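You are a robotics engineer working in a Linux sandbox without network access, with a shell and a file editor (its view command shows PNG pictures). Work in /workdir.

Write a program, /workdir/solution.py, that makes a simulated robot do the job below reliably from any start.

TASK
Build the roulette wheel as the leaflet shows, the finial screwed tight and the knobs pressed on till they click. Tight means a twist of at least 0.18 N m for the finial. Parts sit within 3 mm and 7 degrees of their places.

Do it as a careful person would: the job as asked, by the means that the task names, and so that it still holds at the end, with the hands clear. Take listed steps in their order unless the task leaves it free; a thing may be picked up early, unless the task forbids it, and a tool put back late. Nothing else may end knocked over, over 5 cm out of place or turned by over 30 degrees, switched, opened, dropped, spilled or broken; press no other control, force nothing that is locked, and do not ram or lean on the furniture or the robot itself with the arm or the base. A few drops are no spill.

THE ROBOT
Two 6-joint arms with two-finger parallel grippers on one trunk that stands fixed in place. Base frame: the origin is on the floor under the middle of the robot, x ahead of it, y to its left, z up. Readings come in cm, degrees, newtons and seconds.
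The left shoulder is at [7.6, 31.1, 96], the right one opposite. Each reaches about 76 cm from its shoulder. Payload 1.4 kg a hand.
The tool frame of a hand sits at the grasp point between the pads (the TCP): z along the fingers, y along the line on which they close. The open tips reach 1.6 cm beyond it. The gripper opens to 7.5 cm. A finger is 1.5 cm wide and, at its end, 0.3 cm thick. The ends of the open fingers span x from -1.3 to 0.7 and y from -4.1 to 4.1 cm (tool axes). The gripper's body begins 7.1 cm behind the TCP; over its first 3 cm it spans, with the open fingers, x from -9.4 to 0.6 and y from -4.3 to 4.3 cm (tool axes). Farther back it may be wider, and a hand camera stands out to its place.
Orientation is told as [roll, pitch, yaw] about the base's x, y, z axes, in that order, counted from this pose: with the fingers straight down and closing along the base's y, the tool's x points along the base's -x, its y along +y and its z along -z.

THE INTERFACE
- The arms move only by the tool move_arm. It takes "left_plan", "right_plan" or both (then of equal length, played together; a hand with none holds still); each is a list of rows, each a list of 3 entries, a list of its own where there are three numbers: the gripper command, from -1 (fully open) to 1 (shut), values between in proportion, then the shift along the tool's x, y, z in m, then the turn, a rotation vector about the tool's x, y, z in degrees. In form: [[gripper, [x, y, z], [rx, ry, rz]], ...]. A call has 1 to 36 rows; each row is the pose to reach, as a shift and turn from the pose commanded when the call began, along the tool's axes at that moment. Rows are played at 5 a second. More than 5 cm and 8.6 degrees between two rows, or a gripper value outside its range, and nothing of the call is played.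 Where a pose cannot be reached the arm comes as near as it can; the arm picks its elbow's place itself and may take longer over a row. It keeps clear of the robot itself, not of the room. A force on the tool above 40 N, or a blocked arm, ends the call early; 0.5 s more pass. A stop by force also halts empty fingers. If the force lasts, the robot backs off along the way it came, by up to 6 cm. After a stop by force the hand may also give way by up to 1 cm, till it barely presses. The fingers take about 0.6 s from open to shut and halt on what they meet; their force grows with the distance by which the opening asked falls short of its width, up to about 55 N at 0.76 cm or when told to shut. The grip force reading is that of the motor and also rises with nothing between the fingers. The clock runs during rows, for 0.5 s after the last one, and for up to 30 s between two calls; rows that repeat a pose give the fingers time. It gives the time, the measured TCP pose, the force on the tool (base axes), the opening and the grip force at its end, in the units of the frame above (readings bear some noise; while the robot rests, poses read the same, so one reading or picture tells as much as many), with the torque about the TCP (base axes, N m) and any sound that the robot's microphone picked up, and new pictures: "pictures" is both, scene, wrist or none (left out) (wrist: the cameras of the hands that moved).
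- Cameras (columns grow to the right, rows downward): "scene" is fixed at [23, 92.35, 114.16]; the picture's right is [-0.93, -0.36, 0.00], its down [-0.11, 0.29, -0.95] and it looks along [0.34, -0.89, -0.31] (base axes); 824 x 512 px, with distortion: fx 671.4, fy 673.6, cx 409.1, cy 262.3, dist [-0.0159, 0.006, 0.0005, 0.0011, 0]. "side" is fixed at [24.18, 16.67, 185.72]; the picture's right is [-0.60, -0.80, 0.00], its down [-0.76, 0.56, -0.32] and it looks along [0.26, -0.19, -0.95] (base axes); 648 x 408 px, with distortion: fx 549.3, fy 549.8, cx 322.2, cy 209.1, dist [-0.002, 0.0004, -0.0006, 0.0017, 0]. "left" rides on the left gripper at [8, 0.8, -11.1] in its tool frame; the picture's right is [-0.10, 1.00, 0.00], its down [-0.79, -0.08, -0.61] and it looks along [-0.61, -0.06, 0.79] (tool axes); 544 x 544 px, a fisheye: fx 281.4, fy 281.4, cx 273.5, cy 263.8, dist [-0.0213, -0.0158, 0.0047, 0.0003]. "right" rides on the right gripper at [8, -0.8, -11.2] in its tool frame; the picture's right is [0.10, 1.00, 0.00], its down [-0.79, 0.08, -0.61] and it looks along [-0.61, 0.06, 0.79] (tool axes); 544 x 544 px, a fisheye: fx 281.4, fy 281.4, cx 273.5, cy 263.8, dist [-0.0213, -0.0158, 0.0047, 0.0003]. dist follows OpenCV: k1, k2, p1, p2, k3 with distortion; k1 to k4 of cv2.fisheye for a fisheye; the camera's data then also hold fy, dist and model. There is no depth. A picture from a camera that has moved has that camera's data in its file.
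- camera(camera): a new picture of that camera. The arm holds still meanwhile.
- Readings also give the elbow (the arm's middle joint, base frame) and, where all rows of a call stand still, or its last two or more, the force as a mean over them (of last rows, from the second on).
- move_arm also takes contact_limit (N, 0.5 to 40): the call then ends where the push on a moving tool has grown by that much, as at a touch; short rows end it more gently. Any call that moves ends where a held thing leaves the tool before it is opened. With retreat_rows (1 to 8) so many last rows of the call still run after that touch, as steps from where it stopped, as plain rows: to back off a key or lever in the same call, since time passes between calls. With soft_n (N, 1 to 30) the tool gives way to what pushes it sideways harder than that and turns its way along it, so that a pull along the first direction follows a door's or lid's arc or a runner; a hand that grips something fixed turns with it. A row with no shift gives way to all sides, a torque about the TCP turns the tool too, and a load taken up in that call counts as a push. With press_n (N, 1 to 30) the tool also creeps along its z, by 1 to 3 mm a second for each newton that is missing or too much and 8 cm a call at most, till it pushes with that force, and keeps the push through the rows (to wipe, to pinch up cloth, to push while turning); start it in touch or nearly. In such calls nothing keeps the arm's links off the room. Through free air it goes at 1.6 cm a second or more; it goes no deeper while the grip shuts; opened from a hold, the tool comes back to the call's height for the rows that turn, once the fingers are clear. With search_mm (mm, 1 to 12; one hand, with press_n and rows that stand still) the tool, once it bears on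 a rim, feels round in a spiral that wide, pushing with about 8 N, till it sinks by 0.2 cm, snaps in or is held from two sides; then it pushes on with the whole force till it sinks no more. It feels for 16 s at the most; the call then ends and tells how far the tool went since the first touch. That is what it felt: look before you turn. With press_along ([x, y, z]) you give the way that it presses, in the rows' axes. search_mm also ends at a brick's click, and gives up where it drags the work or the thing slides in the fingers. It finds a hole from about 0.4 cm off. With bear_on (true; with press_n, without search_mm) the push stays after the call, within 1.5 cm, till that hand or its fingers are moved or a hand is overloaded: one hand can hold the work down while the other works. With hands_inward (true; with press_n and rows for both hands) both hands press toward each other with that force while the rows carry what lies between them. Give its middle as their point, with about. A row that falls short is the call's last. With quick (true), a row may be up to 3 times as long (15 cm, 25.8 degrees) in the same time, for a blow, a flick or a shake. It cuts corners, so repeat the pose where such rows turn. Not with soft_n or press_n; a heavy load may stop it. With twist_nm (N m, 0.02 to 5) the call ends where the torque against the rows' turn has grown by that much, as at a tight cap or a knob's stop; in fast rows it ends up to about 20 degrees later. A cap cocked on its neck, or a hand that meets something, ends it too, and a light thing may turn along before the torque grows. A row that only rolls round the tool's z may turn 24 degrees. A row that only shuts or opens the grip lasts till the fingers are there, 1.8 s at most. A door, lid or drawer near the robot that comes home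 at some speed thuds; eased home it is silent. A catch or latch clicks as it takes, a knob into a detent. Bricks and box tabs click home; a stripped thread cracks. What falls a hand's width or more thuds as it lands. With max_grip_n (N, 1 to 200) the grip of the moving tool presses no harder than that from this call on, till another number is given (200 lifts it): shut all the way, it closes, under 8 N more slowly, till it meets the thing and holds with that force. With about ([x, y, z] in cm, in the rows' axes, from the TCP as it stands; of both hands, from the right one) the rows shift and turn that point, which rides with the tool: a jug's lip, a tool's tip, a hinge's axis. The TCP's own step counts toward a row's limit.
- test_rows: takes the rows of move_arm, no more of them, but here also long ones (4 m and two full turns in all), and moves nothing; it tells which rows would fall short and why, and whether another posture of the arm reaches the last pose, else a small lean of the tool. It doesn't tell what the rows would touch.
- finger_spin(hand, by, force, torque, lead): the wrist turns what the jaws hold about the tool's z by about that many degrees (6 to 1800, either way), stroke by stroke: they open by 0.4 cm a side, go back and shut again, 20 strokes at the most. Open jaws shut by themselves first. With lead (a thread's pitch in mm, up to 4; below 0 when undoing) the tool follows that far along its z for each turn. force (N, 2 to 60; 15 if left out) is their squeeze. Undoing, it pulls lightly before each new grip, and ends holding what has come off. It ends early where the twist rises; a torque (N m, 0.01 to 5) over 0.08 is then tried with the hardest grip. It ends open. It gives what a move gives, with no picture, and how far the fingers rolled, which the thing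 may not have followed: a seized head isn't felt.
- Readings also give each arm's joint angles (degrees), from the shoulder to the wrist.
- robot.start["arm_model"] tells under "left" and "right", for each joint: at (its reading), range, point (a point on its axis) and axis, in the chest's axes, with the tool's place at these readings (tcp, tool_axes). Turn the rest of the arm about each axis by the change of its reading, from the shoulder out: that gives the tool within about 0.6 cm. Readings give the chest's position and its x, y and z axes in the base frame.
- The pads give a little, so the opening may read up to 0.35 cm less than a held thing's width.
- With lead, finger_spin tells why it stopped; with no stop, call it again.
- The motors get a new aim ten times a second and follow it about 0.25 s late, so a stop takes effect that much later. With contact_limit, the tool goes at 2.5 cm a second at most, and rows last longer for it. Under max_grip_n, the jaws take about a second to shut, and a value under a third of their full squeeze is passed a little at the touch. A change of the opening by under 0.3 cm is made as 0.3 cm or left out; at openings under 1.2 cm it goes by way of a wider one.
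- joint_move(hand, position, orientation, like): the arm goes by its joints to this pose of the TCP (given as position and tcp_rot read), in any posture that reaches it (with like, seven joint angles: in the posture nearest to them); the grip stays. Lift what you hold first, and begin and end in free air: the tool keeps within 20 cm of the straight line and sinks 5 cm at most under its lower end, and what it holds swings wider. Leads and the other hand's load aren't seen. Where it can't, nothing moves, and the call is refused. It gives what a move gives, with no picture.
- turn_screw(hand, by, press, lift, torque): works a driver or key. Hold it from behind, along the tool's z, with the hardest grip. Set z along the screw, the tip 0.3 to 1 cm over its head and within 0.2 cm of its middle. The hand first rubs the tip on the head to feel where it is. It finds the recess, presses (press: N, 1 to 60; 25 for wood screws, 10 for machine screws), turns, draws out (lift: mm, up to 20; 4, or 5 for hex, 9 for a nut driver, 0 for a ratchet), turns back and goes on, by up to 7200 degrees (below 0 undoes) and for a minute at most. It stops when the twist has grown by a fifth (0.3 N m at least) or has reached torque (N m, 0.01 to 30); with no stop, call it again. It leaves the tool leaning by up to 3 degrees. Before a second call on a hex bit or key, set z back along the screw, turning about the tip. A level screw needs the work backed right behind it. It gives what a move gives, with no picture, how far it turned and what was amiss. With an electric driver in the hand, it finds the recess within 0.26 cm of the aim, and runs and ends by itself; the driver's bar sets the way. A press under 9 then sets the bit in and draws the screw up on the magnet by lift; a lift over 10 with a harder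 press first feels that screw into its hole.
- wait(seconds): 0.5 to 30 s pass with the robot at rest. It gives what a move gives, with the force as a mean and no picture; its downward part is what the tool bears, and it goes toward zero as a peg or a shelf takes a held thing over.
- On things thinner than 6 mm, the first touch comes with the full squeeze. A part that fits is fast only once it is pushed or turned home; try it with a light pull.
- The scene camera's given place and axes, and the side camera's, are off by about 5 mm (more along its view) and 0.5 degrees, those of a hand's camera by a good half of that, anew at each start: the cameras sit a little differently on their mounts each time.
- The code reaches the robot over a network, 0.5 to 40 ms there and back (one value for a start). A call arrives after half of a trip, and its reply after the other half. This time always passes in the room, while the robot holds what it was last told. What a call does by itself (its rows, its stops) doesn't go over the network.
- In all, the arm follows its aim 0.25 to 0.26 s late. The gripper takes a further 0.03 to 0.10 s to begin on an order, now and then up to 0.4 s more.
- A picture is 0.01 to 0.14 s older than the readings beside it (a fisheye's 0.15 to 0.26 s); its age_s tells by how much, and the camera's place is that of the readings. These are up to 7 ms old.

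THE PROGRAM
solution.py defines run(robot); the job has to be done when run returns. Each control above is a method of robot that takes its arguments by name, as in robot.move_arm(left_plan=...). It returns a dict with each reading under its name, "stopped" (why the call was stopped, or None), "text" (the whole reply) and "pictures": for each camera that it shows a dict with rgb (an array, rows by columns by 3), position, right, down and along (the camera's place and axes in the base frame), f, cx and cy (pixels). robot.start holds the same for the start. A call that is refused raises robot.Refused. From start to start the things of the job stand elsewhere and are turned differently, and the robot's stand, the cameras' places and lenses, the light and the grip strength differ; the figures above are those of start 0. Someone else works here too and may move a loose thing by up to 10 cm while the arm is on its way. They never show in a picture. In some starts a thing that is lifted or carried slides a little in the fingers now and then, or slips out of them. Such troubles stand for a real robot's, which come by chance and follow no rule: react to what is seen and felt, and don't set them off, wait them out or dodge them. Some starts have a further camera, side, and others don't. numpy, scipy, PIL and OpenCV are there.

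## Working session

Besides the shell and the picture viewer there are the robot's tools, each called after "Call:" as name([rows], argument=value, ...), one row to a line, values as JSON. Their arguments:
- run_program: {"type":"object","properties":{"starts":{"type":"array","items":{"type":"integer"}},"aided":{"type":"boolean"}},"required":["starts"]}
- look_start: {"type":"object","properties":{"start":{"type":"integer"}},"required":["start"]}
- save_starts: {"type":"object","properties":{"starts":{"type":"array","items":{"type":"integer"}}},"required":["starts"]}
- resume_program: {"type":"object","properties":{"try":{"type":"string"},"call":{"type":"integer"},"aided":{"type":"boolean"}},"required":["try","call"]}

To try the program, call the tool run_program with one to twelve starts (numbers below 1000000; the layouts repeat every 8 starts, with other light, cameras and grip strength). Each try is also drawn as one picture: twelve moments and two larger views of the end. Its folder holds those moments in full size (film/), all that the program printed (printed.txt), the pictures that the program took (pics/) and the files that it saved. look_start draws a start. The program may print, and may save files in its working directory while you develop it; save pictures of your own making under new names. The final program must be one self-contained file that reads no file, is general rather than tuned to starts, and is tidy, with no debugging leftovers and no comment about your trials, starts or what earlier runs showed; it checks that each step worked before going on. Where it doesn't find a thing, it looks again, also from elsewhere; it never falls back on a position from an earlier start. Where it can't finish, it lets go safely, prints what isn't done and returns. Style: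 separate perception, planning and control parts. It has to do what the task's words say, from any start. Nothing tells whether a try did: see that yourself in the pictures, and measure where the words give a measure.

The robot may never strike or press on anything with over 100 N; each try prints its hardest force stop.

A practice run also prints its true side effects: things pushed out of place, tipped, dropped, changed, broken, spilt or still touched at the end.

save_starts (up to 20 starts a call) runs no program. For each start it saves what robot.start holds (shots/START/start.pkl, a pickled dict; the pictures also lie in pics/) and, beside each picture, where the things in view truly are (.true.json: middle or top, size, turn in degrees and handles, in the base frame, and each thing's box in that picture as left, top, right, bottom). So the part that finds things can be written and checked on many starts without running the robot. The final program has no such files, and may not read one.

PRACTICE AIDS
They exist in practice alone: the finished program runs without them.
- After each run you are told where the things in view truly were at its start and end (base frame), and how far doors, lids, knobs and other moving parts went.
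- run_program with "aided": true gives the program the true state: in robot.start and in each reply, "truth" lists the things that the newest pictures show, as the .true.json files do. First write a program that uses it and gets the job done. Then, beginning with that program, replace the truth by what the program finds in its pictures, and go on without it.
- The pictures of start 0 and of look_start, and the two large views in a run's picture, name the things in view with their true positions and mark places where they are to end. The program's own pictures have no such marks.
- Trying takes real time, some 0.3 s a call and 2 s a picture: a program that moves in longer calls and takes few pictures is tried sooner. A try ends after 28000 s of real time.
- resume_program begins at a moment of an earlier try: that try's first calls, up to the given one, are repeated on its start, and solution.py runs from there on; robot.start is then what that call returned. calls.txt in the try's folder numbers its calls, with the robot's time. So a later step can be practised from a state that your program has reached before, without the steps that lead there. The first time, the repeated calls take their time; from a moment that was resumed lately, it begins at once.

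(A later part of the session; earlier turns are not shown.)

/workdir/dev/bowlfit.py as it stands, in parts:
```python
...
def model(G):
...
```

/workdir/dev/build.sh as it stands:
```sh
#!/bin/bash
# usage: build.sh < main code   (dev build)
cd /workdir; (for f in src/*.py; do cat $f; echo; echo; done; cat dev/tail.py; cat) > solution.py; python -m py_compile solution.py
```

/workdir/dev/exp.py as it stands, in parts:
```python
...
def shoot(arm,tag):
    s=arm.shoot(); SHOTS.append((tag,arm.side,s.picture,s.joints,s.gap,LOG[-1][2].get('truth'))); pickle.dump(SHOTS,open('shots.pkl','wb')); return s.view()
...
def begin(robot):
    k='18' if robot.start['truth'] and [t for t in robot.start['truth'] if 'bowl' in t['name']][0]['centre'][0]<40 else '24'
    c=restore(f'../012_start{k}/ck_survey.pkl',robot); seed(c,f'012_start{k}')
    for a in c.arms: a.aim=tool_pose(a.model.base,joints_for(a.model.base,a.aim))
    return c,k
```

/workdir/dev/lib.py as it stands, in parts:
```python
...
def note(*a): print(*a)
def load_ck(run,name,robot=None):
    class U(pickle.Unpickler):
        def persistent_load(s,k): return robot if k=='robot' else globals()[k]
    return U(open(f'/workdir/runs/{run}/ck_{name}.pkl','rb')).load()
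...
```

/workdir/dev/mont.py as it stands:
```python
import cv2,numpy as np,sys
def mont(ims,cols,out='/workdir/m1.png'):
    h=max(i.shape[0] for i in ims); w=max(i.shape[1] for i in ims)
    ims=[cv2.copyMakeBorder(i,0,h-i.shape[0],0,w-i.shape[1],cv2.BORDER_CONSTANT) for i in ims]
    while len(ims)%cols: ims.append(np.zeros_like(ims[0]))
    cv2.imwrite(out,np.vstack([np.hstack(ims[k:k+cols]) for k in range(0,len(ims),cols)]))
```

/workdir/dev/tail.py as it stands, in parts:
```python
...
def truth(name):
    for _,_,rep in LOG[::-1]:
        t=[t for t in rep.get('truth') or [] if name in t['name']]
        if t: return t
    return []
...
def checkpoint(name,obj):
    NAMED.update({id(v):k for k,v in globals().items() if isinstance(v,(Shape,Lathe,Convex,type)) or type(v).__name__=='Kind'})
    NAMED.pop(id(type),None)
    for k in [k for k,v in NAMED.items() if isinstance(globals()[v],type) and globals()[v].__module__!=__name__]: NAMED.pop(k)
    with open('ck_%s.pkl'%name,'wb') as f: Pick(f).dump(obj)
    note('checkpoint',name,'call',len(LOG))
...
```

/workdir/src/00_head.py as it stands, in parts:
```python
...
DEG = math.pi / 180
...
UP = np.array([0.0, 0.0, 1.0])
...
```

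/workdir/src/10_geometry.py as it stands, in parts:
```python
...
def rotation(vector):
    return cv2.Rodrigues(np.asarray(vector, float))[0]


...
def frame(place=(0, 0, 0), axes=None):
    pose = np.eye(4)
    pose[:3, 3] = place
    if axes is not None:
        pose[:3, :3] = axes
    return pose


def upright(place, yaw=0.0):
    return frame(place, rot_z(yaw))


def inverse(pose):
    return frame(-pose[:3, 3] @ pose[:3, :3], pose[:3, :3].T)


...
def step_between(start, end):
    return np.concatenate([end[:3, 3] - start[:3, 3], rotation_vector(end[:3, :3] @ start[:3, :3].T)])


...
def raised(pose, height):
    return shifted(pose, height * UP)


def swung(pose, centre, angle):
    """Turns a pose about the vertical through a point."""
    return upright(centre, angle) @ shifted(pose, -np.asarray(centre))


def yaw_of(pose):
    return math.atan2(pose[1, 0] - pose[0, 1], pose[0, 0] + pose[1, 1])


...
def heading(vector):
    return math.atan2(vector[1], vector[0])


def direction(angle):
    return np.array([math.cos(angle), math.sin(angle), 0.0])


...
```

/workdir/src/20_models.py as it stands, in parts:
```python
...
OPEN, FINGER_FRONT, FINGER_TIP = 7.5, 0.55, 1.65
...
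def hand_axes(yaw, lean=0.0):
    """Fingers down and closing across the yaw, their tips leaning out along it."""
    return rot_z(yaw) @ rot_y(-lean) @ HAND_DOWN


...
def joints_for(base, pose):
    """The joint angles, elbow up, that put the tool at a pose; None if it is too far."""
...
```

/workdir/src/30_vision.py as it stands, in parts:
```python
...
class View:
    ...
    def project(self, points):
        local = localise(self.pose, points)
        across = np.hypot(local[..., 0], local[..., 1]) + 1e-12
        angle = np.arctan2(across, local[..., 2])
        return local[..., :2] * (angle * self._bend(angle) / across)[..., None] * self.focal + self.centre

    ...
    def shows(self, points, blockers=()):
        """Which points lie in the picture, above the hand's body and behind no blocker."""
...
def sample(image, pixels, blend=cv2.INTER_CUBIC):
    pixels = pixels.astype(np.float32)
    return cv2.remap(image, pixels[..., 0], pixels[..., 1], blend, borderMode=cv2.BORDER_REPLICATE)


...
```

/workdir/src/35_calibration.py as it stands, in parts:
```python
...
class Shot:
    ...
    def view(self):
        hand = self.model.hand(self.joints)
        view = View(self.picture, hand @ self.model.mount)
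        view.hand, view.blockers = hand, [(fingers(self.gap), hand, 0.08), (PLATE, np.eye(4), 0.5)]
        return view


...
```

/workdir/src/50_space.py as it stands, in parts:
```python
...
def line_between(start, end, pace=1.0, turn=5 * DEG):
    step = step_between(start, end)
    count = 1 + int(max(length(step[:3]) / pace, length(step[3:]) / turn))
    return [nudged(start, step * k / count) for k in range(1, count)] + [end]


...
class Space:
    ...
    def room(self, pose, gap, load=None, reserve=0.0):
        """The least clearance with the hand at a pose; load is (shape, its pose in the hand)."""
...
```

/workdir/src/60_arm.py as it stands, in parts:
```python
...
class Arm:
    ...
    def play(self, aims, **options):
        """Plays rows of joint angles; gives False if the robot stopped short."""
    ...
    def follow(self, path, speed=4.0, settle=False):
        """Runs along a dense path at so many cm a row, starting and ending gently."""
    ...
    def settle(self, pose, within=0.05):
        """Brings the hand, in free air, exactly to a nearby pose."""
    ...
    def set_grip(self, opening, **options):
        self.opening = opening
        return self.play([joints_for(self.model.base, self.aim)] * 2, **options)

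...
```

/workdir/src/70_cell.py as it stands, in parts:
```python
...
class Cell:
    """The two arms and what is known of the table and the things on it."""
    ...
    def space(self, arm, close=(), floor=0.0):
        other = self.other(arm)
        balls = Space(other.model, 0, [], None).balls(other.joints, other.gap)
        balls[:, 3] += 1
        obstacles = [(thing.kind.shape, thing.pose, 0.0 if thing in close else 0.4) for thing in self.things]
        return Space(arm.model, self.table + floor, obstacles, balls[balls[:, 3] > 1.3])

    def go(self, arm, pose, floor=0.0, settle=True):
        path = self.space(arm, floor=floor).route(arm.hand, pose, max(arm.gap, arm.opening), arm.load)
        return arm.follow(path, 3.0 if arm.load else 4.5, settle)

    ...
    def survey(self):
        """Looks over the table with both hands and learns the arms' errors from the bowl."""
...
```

```bash
cd /workdir; cat runs/036*/notes.txt | cut -c1-350 
```

```text
[0 27s] 1 [-inf, -inf, -inf, -inf, np.float64(0.5300000023841858), np.float64(0.5300000023841858), np.float64(0.5300000023841858), -inf, -inf, -inf, -inf]
[0 27s] -1 [-inf, -inf, -inf, -inf, np.float64(0.5300000023841858), np.float64(0.5300000023841858), np.float64(0.5300000023841858), -inf, -inf, -inf, -inf]
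[0 27s] Traceback (most recent call last):
  File "solution.py", line 1296, in run
    try: main(r)
         ~~~~^^^
  File "solution.py", line 1463, in main
    P=rim_pose(B,az,sign); arm.opening=4.5; c.go(arm,raised(P,3)); arm.settle(P); show('at',P); arm.set_grip(0); show('grip',P); shoot(arm,'rim')
                                            ~~~~^^^^^^^^^^^^^^^^^
  File "solution.py", line 1213, in go
    path = self.space(arm, floor=floor).route(arm.hand, pose, max(arm.gap, arm.opening), arm.load)
  File "solution.py", line 964, in route
    raise Trouble("a place is out of reach")
<run_path>.Trouble: a place is out of reach
```

```bash
cd /workdir/dev; cat exp.py exp2.py - <<'E' | ./build.sh
def rim_pose(bowl,az,sign,h=4.4,roll=19*DEG):
    ax=rotation(roll*np.cross(UP,direction(az)))@hand_axes(az+sign*90*DEG); p=bowl[:3,3]+14.1*direction(az)+h*UP
    return frame(p-ax@(0,0,FINGER_TIP),ax)
def main(robot):
    c,k=begin(robot); left,arm=c.arms; B=c.bowl.pose
    def show(tag,P):
        b=truth('bowl')[0]; note(tag,step_between(P,arm.hand)*[1,1,1,57,57,57],arm.force,arm.gap,b['centre'],b['yaw'],b['tilt'],arm.reply.get('heard'))
    b0=heading(arm.model.base-B[:3,3]); sp=c.space(arm,close=[c.bowl]); goal=upright(B[:3,3]+(-5.5,-3,0),yaw_of(B)); sp.obstacles=[]
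    for sign in(1,-1):
      for X in(B,goal): note(sign,rim_pose(B,b0,sign)[:3,2],[d for d in range(-120,121,10) if sp.room(rim_pose(X,b0+d*DEG,sign),4.5,reserve=3*DEG)>0])
    best=[]
    for sign in(1,-1):
        for d in range(-120,121,10):
            if sp.room(rim_pose(B,b0+d*DEG,sign),4.5,reserve=3*DEG)>0:
                for w in(1,-1):
                    n=0
                    while sp.room(rim_pose(goal,b0+(d+w*n)*DEG,sign),4.5,reserve=3*DEG)>0: n+=10
                    best.append((n-10,sign,d,w))
    n,sign,d,w=max(best); note(n,sign,d,w)
    P=rim_pose(B,b0+d*DEG,sign); arm.opening=4.5; c.go(arm,raised(P,3)); arm.settle(P); show('at',P); arm.set_grip(0); show('grip',P); shoot(arm,'rim')
    grip=inverse(B)@P
    Q=goal@grip; arm.follow(line_between(P,Q),1.0); show('pull',Q)
    for a in range(20,n+1,20):
        path=[swung(goal,goal[:3,3],w*x*DEG)@grip for x in np.arange(a-18,a+1,2)]; arm.follow(path,1.0); show('turn %d'%a,path[-1])
    shoot(arm,'rim2'); arm.play(list(np.linspace(joints_for(arm.model.base,arm.aim),arm.joints+arm.lag,5))[1:]); arm.set_grip(4.5); show('open',path[-1]); arm.settle(raised(arm.hand,4))
E
```

```text
(no output)
```

Call:
resume_program(try="012_start24", call=48, aided=true)

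```text
start 24: the program ran to its end; ended at 159 s after 16 calls; force stops 0; side effects: none; picture: runs/037_start24/film.png
truly, at the start (base frame, cm): roulette bowl middle [59.9, 4.3, 76.8], turned -91.0 degrees; ball bearing middle [49.1, 28.6, 74.5], turned -85.0 degrees; roulette rotor middle [67.3, -22.5, 79.0], turned -92.0 degrees; turret middle [42.5, 28.5, 75.7], turned -119.0 degrees; handle cross middle [65.0, 27.5, 74.7], turned -45.0 degrees; ball deflector middle [48.8, -19.2, 76.0], turned -89.0 degrees; ball deflector middle [48.9, -23.8, 76.0], turned -89.0 degrees; ball deflector middle [48.9, -28.4, 76.0], turned -89.0 degrees; ball deflector middle [49.0, -33.0, 76.0], turned -89.0 degrees; ball deflector middle [53.8, -19.2, 76.0], turned -89.0 degrees; ball deflector middle [53.9, -23.8, 76.0], turned -89.0 degrees; ball deflector middle [53.9, -28.4, 76.0], turned -89.0 degrees; ball deflector middle [54.0, -33.0, 76.0], turned -89.0 degrees; finial middle [46.6, 34.2, 75.7], turned -92.0 degrees; handle knob middle [55.0, 36.3, 74.9], turned -78.0 degrees; handle knob middle [56.8, 44.2, 74.9], turned -95.0 degrees
truly, at the end (base frame, cm): roulette bowl middle [53.5, 1.5, 76.8], turned -144.0 degrees; ball bearing middle [49.1, 28.6, 74.5], turned -85.0 degrees; roulette rotor middle [67.3, -22.5, 79.0], turned -92.0 degrees; turret middle [42.5, 28.5, 75.7], turned -119.0 degrees; handle cross middle [65.0, 27.5, 74.7], turned -45.0 degrees; ball deflector middle [48.8, -19.2, 76.0], turned -89.0 degrees; ball deflector middle [48.9, -23.8, 76.0], turned -89.0 degrees; ball deflector middle [48.9, -28.4, 76.0], turned -89.0 degrees; ball deflector middle [49.0, -33.0, 76.0], turned -89.0 degrees; ball deflector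 middle [53.8, -19.2, 76.0], turned -89.0 degrees; ball deflector middle [53.9, -23.8, 76.0], turned -89.0 degrees; ball deflector middle [53.9, -28.4, 76.0], turned -89.0 degrees; ball deflector middle [54.0, -33.0, 76.0], turned -89.0 degrees; finial middle [46.6, 34.2, 75.7], turned -92.0 degrees; handle knob middle [55.0, 36.3, 74.9], turned -78.0 degrees; handle knob middle [56.8, 44.2, 74.9], turned -95.0 degrees
```

```bash
cd /workdir; cat runs/037*/notes.txt | cut -c1-250 
```

```text
[0 0s] 1 [ 0.28  0.17 -0.95] [-10, 0, 10, 20, 30, 40]
[0 0s] 1 [ 0.28  0.17 -0.95] [-10, 0, 10, 20, 30, 40, 50]
[0 0s] -1 [ 0.28  0.17 -0.95] [-40, -30, -20, -10, 0, 10, 20]
[0 0s] -1 [ 0.28  0.17 -0.95] [-50, -40, -30, -20, -10, 0, 10, 20]
[0 1s] 70 -1 20 -1
[4 4s] at [-0.08 -0.05 -0.2  -0.06  0.19 -0.16] [ 0.7 -1.  -0.2] 4.49 [59.9, 4.3, 76.8] -91.00 0 None
[5 5s] grip [-0.05 -0.13 -0.19 -0.02  0.39 -0.86] [ 1.07  1.3  -0.12] 1.99 [59.9, 4.3, 76.8] -91.00 0 None
[7 7s] pull [ 0.55  0.28 -0.15  0.19 -0.81 -0.65] [ 6.5  4.2 -1. ] 1.99 [55.0, 1.7, 76.8] -90.00 0 None
[8 7s] turn 20 [-0.48 -0.91 -0.01 -2.77  1.1   1.83] [ 0.  -3.1  0.6] 1.91 [53.4, 1.1, 76.8] -106.00 0 None
[9 8s] turn 40 [-0.78 -1.05  0.11 -2.71  2.65  2.84] [-0.6 -4.7  1.9] 1.87 [53.4, 1.4, 76.8] -125.00 0 None
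[10 9s] turn 60 [-1.17 -0.94  0.15 -2.1   4.32  2.87] [-2.7 -6.2  1.1] 1.87 [53.5, 1.5, 76.8] -144.00 0 None
[13 11s] open [-1.21 -0.96  0.17 -2.05  4.82  3.45] [-0.01 -1.16 -0.21] 4.45 [53.5, 1.5, 76.8] -144.00 0 None
```

```bash
cd /workdir/dev
./build.sh <<'E'
def main(robot):
    c=Cell(robot); c.survey(); checkpoint('survey',c)
E
```

```text
(no output)
```

Call:
run_program(starts=[104,105,106,107,108,109,110,111], aided=true)

```text
start 104: the program ran to its end; ended at 126 s after 48 calls; force stops 0; side effects: none; picture: runs/038_start104/film.png
truly, at the start (base frame, cm): roulette bowl middle [59.9, 4.3, 76.8], turned -91.0 degrees; ball bearing middle [49.1, 28.5, 74.5], turned -85.0 degrees; roulette rotor middle [67.3, -22.5, 79.0], turned -92.0 degrees; turret middle [42.5, 28.5, 75.7], turned -119.0 degrees; handle cross middle [65.0, 27.5, 74.7], turned -45.0 degrees; ball deflector middle [48.8, -19.2, 76.0], turned -89.0 degrees; ball deflector middle [48.9, -23.8, 76.0], turned -89.0 degrees; ball deflector middle [48.9, -28.4, 76.0], turned -89.0 degrees; ball deflector middle [49.0, -33.0, 76.0], turned -89.0 degrees; ball deflector middle [53.8, -19.2, 76.0], turned -89.0 degrees; ball deflector middle [53.9, -23.8, 76.0], turned -89.0 degrees; ball deflector middle [53.9, -28.4, 76.0], turned -89.0 degrees; ball deflector middle [54.0, -33.0, 76.0], turned -89.0 degrees; finial middle [46.6, 34.2, 75.7], turned -92.0 degrees; handle knob middle [55.1, 36.3, 74.9], turned -79.0 degrees; handle knob middle [56.8, 44.1, 74.9], turned -95.0 degrees
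truly, at the end (base frame, cm): roulette bowl middle [59.9, 4.3, 76.8], turned -91.0 degrees; ball bearing middle [49.1, 28.5, 74.5], turned -85.0 degrees; roulette rotor middle [67.3, -22.5, 79.0], turned -92.0 degrees; turret middle [42.5, 28.5, 75.7], turned -119.0 degrees; handle cross middle [65.0, 27.5, 74.7], turned -45.0 degrees; ball deflector middle [48.8, -19.2, 76.0], turned -89.0 degrees; ball deflector middle [48.9, -23.8, 76.0], turned -89.0 degrees; ball deflector middle [48.9, -28.4, 76.0], turned -89.0 degrees; ball deflector middle [49.0, -33.0, 76.0], turned -89.0 degrees; ball deflector middle [53.8, -19.2, 76.0], turned -89.0 degrees; ball deflector middle [53.9, -23.8, 76.0], turned -89.0 degrees; ball deflector middle [53.9, -28.4, 76.0], turned -89.0 degrees; ball deflector middle [54.0, -33.0, 76.0], turned -89.0 degrees; finial middle [46.6, 34.2, 75.7], turned -92.0 degrees; handle knob middle [55.1, 36.3, 74.9], turned -79.0 degrees; handle knob middle [56.8, 44.1, 74.9], turned -95.0 degrees

start 105: the program ran to its end; ended at 127 s after 48 calls; force stops 0; side effects: none; picture: runs/038_start105/film.png
truly, at the start (base frame, cm): roulette bowl middle [47.4, 4.2, 76.8], turned -45.0 degrees; ball bearing middle [17.7, 12.0, 74.5], turned -66.0 degrees; roulette rotor middle [71.6, -11.0, 79.0], turned -41.0 degrees; turret middle [27.6, 14.7, 75.7], turned -43.0 degrees; handle cross middle [33.5, 22.9, 74.7], turned -23.0 degrees; ball deflector middle [53.6, -22.8, 76.0], turned -48.0 degrees; ball deflector middle [56.7, -26.2, 76.0], turned -48.0 degrees; ball deflector middle [59.8, -29.6, 76.0], turned -48.0 degrees; ball deflector middle [62.8, -33.0, 76.0], turned -48.0 degrees; ball deflector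 middle [57.3, -19.4, 76.0], turned -48.0 degrees; ball deflector middle [60.4, -22.9, 76.0], turned -48.0 degrees; ball deflector middle [63.5, -26.3, 76.0], turned -48.0 degrees; ball deflector middle [66.6, -29.7, 76.0], turned -48.0 degrees; finial middle [23.7, 7.0, 75.7], turned -18.0 degrees; handle knob middle [17.4, 20.2, 74.9], turned -43.0 degrees; handle knob middle [20.9, 18.1, 74.9], turned -16.0 degrees
truly, at the end (base frame, cm): roulette bowl middle [47.4, 4.2, 76.8], turned -45.0 degrees; ball bearing middle [17.7, 12.0, 74.5], turned -66.0 degrees; roulette rotor middle [71.6, -11.0, 79.0], turned -41.0 degrees; turret middle [27.6, 14.7, 75.7], turned -43.0 degrees; handle cross middle [33.5, 22.9, 74.7], turned -23.0 degrees; ball deflector middle [53.6, -22.8, 76.0], turned -48.0 degrees; ball deflector middle [56.7, -26.2, 76.0], turned -48.0 degrees; ball deflector middle [59.8, -29.6, 76.0], turned -48.0 degrees; ball deflector middle [62.8, -33.0, 76.0], turned -48.0 degrees; ball deflector middle [57.3, -19.4, 76.0], turned -48.0 degrees; ball deflector middle [60.4, -22.9, 76.0], turned -48.0 degrees; ball deflector middle [63.5, -26.3, 76.0], turned -48.0 degrees; ball deflector middle [66.6, -29.7, 76.0], turned -48.0 degrees; finial middle [23.7, 7.0, 75.7], turned -18.0 degrees; handle knob middle [17.4, 20.2, 74.9], turned -43.0 degrees; handle knob middle [20.9, 18.1, 74.9], turned -16.0 degrees

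start 106: the program ran to its end; ended at 126 s after 48 calls; force stops 0; side effects: none; picture: runs/038_start106/film.png
truly, at the start (base frame, cm): roulette bowl middle [34.1, -30.6, 76.8], turned -91.0 degrees; ball bearing middle [17.6, -7.5, 74.5], turned -86.0 degrees; roulette rotor middle [42.3, -59.8, 79.0], turned -89.0 degrees; turret middle [28.1, -7.8, 75.7], turned -94.0 degrees; handle cross middle [43.6, -6.9, 74.7], turned -18.0 degrees; ball deflector middle [22.8, -51.2, 76.0], turned -100.0 degrees; ball deflector middle [22.0, -55.7, 76.0], turned -100.0 degrees; ball deflector middle [21.2, -60.3, 76.0], turned -100.0 degrees; ball deflector middle [20.4, -64.8, 76.0], turned -100.0 degrees; ball deflector middle [27.7, -52.1, 76.0], turned -100.0 degrees; ball deflector middle [26.9, -56.6, 76.0], turned -100.0 degrees; ball deflector middle [26.1, -61.2, 76.0], turned -100.0 degrees; ball deflector middle [25.3, -65.7, 76.0], turned -100.0 degrees; finial middle [18.2, 0.9, 75.7], turned -86.0 degrees; handle knob middle [26.8, -12.2, 74.9], turned -75.0 degrees; handle knob middle [40.9, 8.2, 74.9], turned -94.0 degrees
truly, at the end (base frame, cm): roulette bowl middle [34.1, -30.6, 76.8], turned -91.0 degrees; ball bearing middle [17.6, -7.5, 74.5], turned -86.0 degrees; roulette rotor middle [42.3, -59.8, 79.0], turned -89.0 degrees; turret middle [28.1, -7.8, 75.7], turned -94.0 degrees; handle cross middle [43.6, -6.9, 74.7], turned -18.0 degrees; ball deflector middle [22.8, -51.2, 76.0], turned -100.0 degrees; ball deflector middle [22.0, -55.7, 76.0], turned -100.0 degrees; ball deflector middle [21.2, -60.3, 76.0], turned -100.0 degrees; ball deflector middle [20.4, -64.8, 76.0], turned -100.0 degrees;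 ball deflector middle [27.7, -52.1, 76.0], turned -100.0 degrees; ball deflector middle [26.9, -56.6, 76.0], turned -100.0 degrees; ball deflector middle [26.1, -61.2, 76.0], turned -100.0 degrees; ball deflector middle [25.3, -65.7, 76.0], turned -100.0 degrees; finial middle [18.2, 0.9, 75.7], turned -86.0 degrees; handle knob middle [26.8, -12.2, 74.9], turned -75.0 degrees; handle knob middle [40.9, 8.2, 74.9], turned -94.0 degrees

start 107: the program ran to its end; ended at 25 s after 11 calls; force stops 0; side effects: none; picture: runs/038_start107/film.png
truly, at the start (base frame, cm): roulette bowl middle [33.0, -30.8, 76.8], turned -89.0 degrees; ball bearing middle [22.3, -5.6, 74.5], turned -118.0 degrees; roulette rotor middle [42.9, -61.1, 79.0], turned -94.0 degrees; turret middle [29.3, -6.4, 75.7], turned -73.0 degrees; handle cross middle [42.5, -4.9, 74.7], turned -10.0 degrees; ball deflector middle [20.3, -52.5, 76.0], turned -84.0 degrees; ball deflector middle [20.8, -57.1, 76.0], turned -84.0 degrees; ball deflector middle [21.2, -61.7, 76.0], turned -84.0 degrees; ball deflector middle [21.7, -66.3, 76.0], turned -84.0 degrees; ball deflector middle [25.3, -52.0, 76.0], turned -84.0 degrees; ball deflector middle [25.7, -56.6, 76.0], turned -84.0 degrees; ball deflector middle [26.2, -61.2, 76.0], turned -84.0 degrees; ball deflector middle [26.6, -65.8, 76.0], turned -84.0 degrees; finial middle [21.7, 2.2, 75.7], turned -79.0 degrees; handle knob middle [33.5, -3.7, 74.9], turned -86.0 degrees; handle knob middle [40.5, 9.4, 74.9], turned -102.0 degrees
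truly, at the end (base frame, cm): roulette bowl middle [33.0, -30.8, 76.8], turned -89.0 degrees; ball bearing middle [22.3, -5.6, 74.5], turned -118.0 degrees; roulette rotor middle [42.9, -61.1, 79.0], turned -94.0 degrees; turret middle [29.3, -6.4, 75.7], turned -73.0 degrees; handle cross middle [42.5, -4.9, 74.7], turned -10.0 degrees; ball deflector middle [20.3, -52.5, 76.0], turned -84.0 degrees; ball deflector middle [20.8, -57.1, 76.0], turned -84.0 degrees; ball deflector middle [21.2, -61.7, 76.0], turned -84.0 degrees; ball deflector middle [21.7, -66.3, 76.0], turned -84.0 degrees; ball deflector middle [25.3, -52.0, 76.0], turned -84.0 degrees; ball deflector middle [25.7, -56.6, 76.0], turned -84.0 degrees; ball deflector middle [26.2, -61.2, 76.0], turned -84.0 degrees; ball deflector middle [26.6, -65.8, 76.0], turned -84.0 degrees; finial middle [21.7, 2.2, 75.7], turned -79.0 degrees; handle knob middle [33.5, -3.7, 74.9], turned -86.0 degrees; handle knob middle [40.5, 9.4, 74.9], turned -102.0 degrees
 (most recent call last):
  File "solution.py", line 1296, in run
    try: main(r)
         ~~~~^^^
  File "solution.py", line 1300, in main
    c=Cell(robot); c.survey(); checkpoint('survey',c)
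                   ~~~~~~~~^^
  File "solution.py", line 1226, in survey
    self.go(arm, pose)
    ~~~~~~~^^^^^^^^^^^
  File "solution.py", line 1213, in go
    path = self.space(arm, floor=floor).route(arm.hand, pose, max(arm.gap, arm.opening), arm.load)
  File "solution.py", line 980, in route
    raise Trouble("there is no free way for the arm")
<run_path>.Trouble: there is no free way for the arm

start 108: the program ran to its end; ended at 108 s after 41 calls; force stops 0; side effects: none; picture: runs/038_start108/film.png
truly, at the start (base frame, cm): roulette bowl middle [45.7, 2.4, 76.8], turned -46.0 degrees; ball bearing middle [22.5, 9.0, 74.5], turned -54.0 degrees; roulette rotor middle [72.7, -15.3, 79.0], turned -39.0 degrees; turret middle [26.4, 15.0, 75.7], turned -63.0 degrees; handle cross middle [33.6, 23.0, 74.7], turned 0.0 degrees; ball deflector middle [50.3, -26.1, 76.0], turned -41.0 degrees; ball deflector middle [53.8, -29.1, 76.0], turned -41.0 degrees; ball deflector middle [57.3, -32.1, 76.0], turned -41.0 degrees; ball deflector middle [60.7, -35.1, 76.0], turned -41.0 degrees; ball deflector middle [53.6, -22.3, 76.0], turned -41.0 degrees; ball deflector middle [57.0, -25.3, 76.0], turned -41.0 degrees; ball deflector middle [60.5, -28.3, 76.0], turned -41.0 degrees; ball deflector middle [64.0, -31.3, 76.0], turned -41.0 degrees; finial middle [18.4, 5.9, 75.7], turned -54.0 degrees; handle knob middle [18.1, 15.0, 74.9], turned -52.0 degrees; handle knob middle [24.1, 35.5, 74.9], turned -17.0 degrees
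truly, at the end (base frame, cm): roulette bowl middle [45.7, 2.4, 76.8], turned -46.0 degrees; ball bearing middle [22.5, 9.0, 74.5], turned -54.0 degrees; roulette rotor middle [72.7, -15.3, 79.0], turned -39.0 degrees; turret middle [26.4, 15.0, 75.7], turned -63.0 degrees; handle cross middle [33.6, 23.0, 74.7], turned 0.0 degrees; ball deflector middle [50.3, -26.1, 76.0], turned -41.0 degrees; ball deflector middle [53.8, -29.1, 76.0], turned -41.0 degrees; ball deflector middle [57.3, -32.1, 76.0], turned -41.0 degrees; ball deflector middle [60.7, -35.1, 76.0], turned -41.0 degrees; ball deflector middle [53.6, -22.3, 76.0], turned -41.0 degrees; ball deflector middle [57.0, -25.3, 76.0], turned -41.0 degrees; ball deflector middle [60.5, -28.3, 76.0], turned -41.0 degrees; ball deflector middle [64.0, -31.3, 76.0], turned -41.0 degrees; finial middle [18.4, 5.9, 75.7], turned -54.0 degrees; handle knob middle [18.1, 15.0, 74.9], turned -52.0 degrees; handle knob middle [24.1, 35.5, 74.9], turned -17.0 degrees
ast):
  File "solution.py", line 1296, in run
    try: main(r)
         ~~~~^^^
  File "solution.py", line 1300, in main
    c=Cell(robot); c.survey(); checkpoint('survey',c)
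                   ~~~~~~~~^^
  File "solution.py", line 1238, in survey
    self.go(arm, pose, floor=11)
    ~~~~~~~^^^^^^^^^^^^^^^^^^^^^
  File "solution.py", line 1213, in go
    path = self.space(arm, floor=floor).route(arm.hand, pose, max(arm.gap, arm.opening), arm.load)
  File "solution.py", line 980, in route
    raise Trouble("there is no free way for the arm")
<run_path>.Trouble: there is no free way for the arm

start 109: the program ran to its end; ended at 128 s after 48 calls; force stops 0; side effects: none; picture: runs/038_start109/film.png
truly, at the start (base frame, cm): roulette bowl middle [32.8, -30.3, 76.8], turned -91.0 degrees; ball bearing middle [24.6, -5.4, 74.5], turned -119.0 degrees; roulette rotor middle [43.0, -58.8, 79.0], turned -90.0 degrees; turret middle [29.2, -11.8, 75.7], turned -83.0 degrees; handle cross middle [45.7, -6.5, 74.7], turned -51.0 degrees; ball deflector middle [24.5, -50.3, 76.0], turned -104.0 degrees; ball deflector middle [23.3, -54.7, 76.0], turned -104.0 degrees; ball deflector middle [22.2, -59.2, 76.0], turned -104.0 degrees; ball deflector middle [21.0, -63.6, 76.0], turned -104.0 degrees; ball deflector middle [29.3, -51.5, 76.0], turned -104.0 degrees; ball deflector middle [28.2, -56.0, 76.0], turned -104.0 degrees; ball deflector middle [27.0, -60.4, 76.0], turned -104.0 degrees; ball deflector middle [25.9, -64.9, 76.0], turned -104.0 degrees; finial middle [19.9, -11.7, 75.7], turned -106.0 degrees; handle knob middle [30.9, -2.9, 74.9], turned -66.0 degrees; handle knob middle [17.0, -5.1, 74.9], turned -126.0 degrees
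truly, at the end (base frame, cm): roulette bowl middle [32.8, -30.3, 76.8], turned -91.0 degrees; ball bearing middle [24.6, -5.4, 74.5], turned -119.0 degrees; roulette rotor middle [43.0, -58.8, 79.0], turned -90.0 degrees; turret middle [29.2, -11.8, 75.7], turned -83.0 degrees; handle cross middle [45.7, -6.5, 74.7], turned -51.0 degrees; ball deflector middle [24.5, -50.3, 76.0], turned -104.0 degrees; ball deflector middle [23.3, -54.7, 76.0], turned -104.0 degrees; ball deflector middle [22.2, -59.2, 76.0], turned -104.0 degrees; ball deflector middle [21.0, -63.6, 76.0], turned -104.0 degrees; ball deflector middle [29.3, -51.5, 76.0], turned -104.0 degrees; ball deflector middle [28.2, -56.0, 76.0], turned -104.0 degrees; ball deflector middle [27.0, -60.4, 76.0], turned -104.0 degrees; ball deflector middle [25.9, -64.9, 76.0], turned -104.0 degrees; finial middle [19.9, -11.7, 75.7], turned -106.0 degrees; handle knob middle [30.9, -2.9, 74.9], turned -66.0 degrees; handle knob middle [17.0, -5.1, 74.9], turned -126.0 degrees

start 110: the program ran to its end; ended at 128 s after 48 calls; force stops 0; side effects: none; picture: runs/038_start110/film.png
truly, at the start (base frame, cm): roulette bowl middle [47.5, 4.5, 76.8], turned -43.0 degrees; ball bearing middle [22.4, 11.8, 74.5], turned -20.0 degrees; roulette rotor middle [71.6, -14.8, 79.0], turned -51.0 degrees; turret middle [27.0, 14.7, 75.7], turned -44.0 degrees; handle cross middle [34.8, 28.4, 74.7], turned 2.0 degrees; ball deflector middle [51.2, -22.8, 76.0], turned -54.0 degrees; ball deflector middle [53.9, -26.5, 76.0], turned -54.0 degrees; ball deflector middle [56.7, -30.2, 76.0], turned -54.0 degrees; ball deflector middle [59.4, -33.9, 76.0], turned -54.0 degrees; ball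 deflector middle [55.2, -19.9, 76.0], turned -54.0 degrees; ball deflector middle [58.0, -23.6, 76.0], turned -54.0 degrees; ball deflector middle [60.7, -27.3, 76.0], turned -54.0 degrees; ball deflector middle [63.4, -31.0, 76.0], turned -54.0 degrees; finial middle [20.5, 2.8, 75.7], turned -9.0 degrees; handle knob middle [18.2, 20.9, 74.9], turned -31.0 degrees; handle knob middle [19.8, 16.8, 74.9], turned -56.0 degrees
truly, at the end (base frame, cm): roulette bowl middle [47.5, 4.5, 76.8], turned -43.0 degrees; ball bearing middle [22.4, 11.8, 74.5], turned -20.0 degrees; roulette rotor middle [71.6, -14.8, 79.0], turned -51.0 degrees; turret middle [27.0, 14.7, 75.7], turned -44.0 degrees; handle cross middle [34.8, 28.4, 74.7], turned 2.0 degrees; ball deflector middle [51.2, -22.8, 76.0], turned -54.0 degrees; ball deflector middle [53.9, -26.5, 76.0], turned -54.0 degrees; ball deflector middle [56.7, -30.2, 76.0], turned -54.0 degrees; ball deflector middle [59.4, -33.9, 76.0], turned -54.0 degrees; ball deflector middle [55.2, -19.9, 76.0], turned -54.0 degrees; ball deflector middle [58.0, -23.6, 76.0], turned -54.0 degrees; ball deflector middle [60.7, -27.3, 76.0], turned -54.0 degrees; ball deflector middle [63.4, -31.0, 76.0], turned -54.0 degrees; finial middle [20.5, 2.8, 75.7], turned -9.0 degrees; handle knob middle [18.2, 20.9, 74.9], turned -31.0 degrees; handle knob middle [19.8, 16.8, 74.9], turned -56.0 degrees

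start 111: the program ran to its end; ended at 128 s after 48 calls; force stops 0; side effects: none; picture: runs/038_start111/film.png
truly, at the start (base frame, cm): roulette bowl middle [33.8, -30.9, 76.8], turned -92.0 degrees; ball bearing middle [18.9, -9.2, 74.5], turned -76.0 degrees; roulette rotor middle [43.0, -59.0, 79.0], turned -83.0 degrees; turret middle [29.5, -7.8, 75.7], turned -116.0 degrees; handle cross middle [40.0, -7.5, 74.7], turned -45.0 degrees; ball deflector middle [19.8, -52.5, 76.0], turned -80.0 degrees; ball deflector middle [20.6, -57.0, 76.0], turned -80.0 degrees; ball deflector middle [21.4, -61.5, 76.0], turned -80.0 degrees; ball deflector middle [22.2, -66.0, 76.0], turned -80.0 degrees; ball deflector middle [24.8, -51.6, 76.0], turned -80.0 degrees; ball deflector middle [25.6, -56.1, 76.0], turned -80.0 degrees; ball deflector middle [26.4, -60.7, 76.0], turned -80.0 degrees; ball deflector middle [27.1, -65.2, 76.0], turned -80.0 degrees; finial middle [18.4, -1.0, 75.7], turned -115.0 degrees; handle knob middle [26.7, -3.2, 74.9], turned -78.0 degrees; handle knob middle [32.1, 7.7, 74.9], turned -60.0 degrees
truly, at the end (base frame, cm): roulette bowl middle [33.8, -30.9, 76.8], turned -92.0 degrees; ball bearing middle [18.9, -9.2, 74.5], turned -76.0 degrees; roulette rotor middle [43.0, -59.0, 79.0], turned -83.0 degrees; turret middle [29.5, -7.8, 75.7], turned -116.0 degrees; handle cross middle [40.0, -7.5, 74.7], turned -45.0 degrees; ball deflector middle [19.8, -52.5, 76.0], turned -80.0 degrees; ball deflector middle [20.6, -57.0, 76.0], turned -80.0 degrees; ball deflector middle [21.4, -61.5, 76.0], turned -80.0 degrees; ball deflector middle [22.2, -66.0, 76.0], turned -80.0 degrees; ball deflector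 middle [24.8, -51.6, 76.0], turned -80.0 degrees; ball deflector middle [25.6, -56.1, 76.0], turned -80.0 degrees; ball deflector middle [26.4, -60.7, 76.0], turned -80.0 degrees; ball deflector middle [27.1, -65.2, 76.0], turned -80.0 degrees; finial middle [18.4, -1.0, 75.7], turned -115.0 degrees; handle knob middle [26.7, -3.2, 74.9], turned -78.0 degrees; handle knob middle [32.1, 7.7, 74.9], turned -60.0 degrees
```

```bash
cd /workdir; for d in runs/03[89]* runs/04*; do echo $d; cut -c1-200 $d/notes.txt | tail -2; done
```

```text
runs/038_start104
[48 91s] learn 16 115.29 [4.4 2.8 3.3 5.9 2.1 2.  2.5 2.1 1.5 1.9 1.6 3.4 1.5 3.3 2.1 1.8] [59.73  3.06 74.27] -2.09 1
[48 91s] checkpoint survey call 48
runs/038_start105
[48 90s] learn 19 164.30 [3.2 5.  1.9 2.3 4.5 2.5 2.8 1.6 3.  2.1 3.5 4.1 3.8 2.5 1.9 3.1 2.4 3.3 2.4] [46.65  4.4  74.45] -44.44 1
[48 90s] checkpoint survey call 48
runs/038_start106
[48 93s] learn 19 130.73 [3.8 2.1 3.2 1.7 1.6 2.2 5.1 3.3 1.  0.6 2.7 2.2 2.7 2.3 2.6 4.2 1.  2.3 2.1] [ 34.12 -31.46  74.07] -2.81 1
[48 93s] checkpoint survey call 48
runs/038_start107
<run_path>.Trouble: there is no free way for the arm

runs/038_start108
<run_path>.Trouble: there is no free way for the arm

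runs/038_start109
[48 91s] learn 17 120.83 [5.3 2.8 2.6 1.6 2.8 2.9 1.5 2.8 2.8 3.3 5.  1.2 2.2 2.5 1.1 1.4 1.2] [ 32.66 -30.06  74.43] -0.02 1
[48 91s] checkpoint survey call 48
runs/038_start110
[48 92s] learn 16 139.51 [2.7 3.6 1.6 4.7 2.4 5.2 2.9 3.3 3.7 3.8 3.9 1.5 2.7 2.  1.8 1.3] [46.75  4.91 74.34] -42.90 1
[48 92s] checkpoint survey call 48
runs/038_start111
[48 96s] learn 19 170.21 [6.4 3.1 3.1 3.5 1.6 1.7 3.1 7.3 0.8 1.1 5.7 3.5 3.4 1.2 2.  2.4 0.8 2.3 1.7] [ 33.12 -31.05  74.55] -2.15 1
[48 96s] checkpoint survey call 48
runs/04*cut: 'runs/04*/notes.txt': No such file or directory
```

```bash
cd /workdir/dev; cat > t7.py <<'E'
exec(open('lib.py').read())
runs=['038_start104','038_start105','038_start106','038_start109','038_start110','038_start111']
P=.25; xs=np.arange(10,90,P); ys=np.arange(-80,70,P)
ims=[]
for r in runs[:3]:
    c=load_ck(r,'survey'); G=np.dstack([*np.meshgrid(xs,ys),np.full((len(ys),len(xs)),c.table+.5)]); st=[]
    t=time.time()
    for s in c.overview:
        v=s.view(); sub=G[::4,::4]; seen=v.shows(sub.reshape(-1,3)).reshape(sub.shape[:2]).astype(np.uint8); seen=cv2.resize(seen,G.shape[1::-1])>0
        seen&=np.linalg.norm(G-v.eye,axis=2)<60
        im=sample(v.rgb,v.project(G),cv2.INTER_LINEAR).astype(np.float32); im[~seen]=np.nan; st.append(im)
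    print(time.time()-t)
    m=np.nan_to_num(np.nanmedian(st,axis=0)); ims.append((255*(m[::-1,:,::-1]/255)**.7).astype(np.uint8))
cv2.imwrite('../m1.png',cv2.resize(np.hstack(ims),None,fx=1.4,fy=1.4))
E
python t7.py 2>&1 | grep -v -i warn
```

```text
  m=np.nan_to_num(np.nanmedian(st,axis=0)); ims.append((255*(m[::-1,:,::-1]/255)**.7).astype(np.uint8))
1.0734546184539795
0.8482651710510254
0.8475391864776611
```

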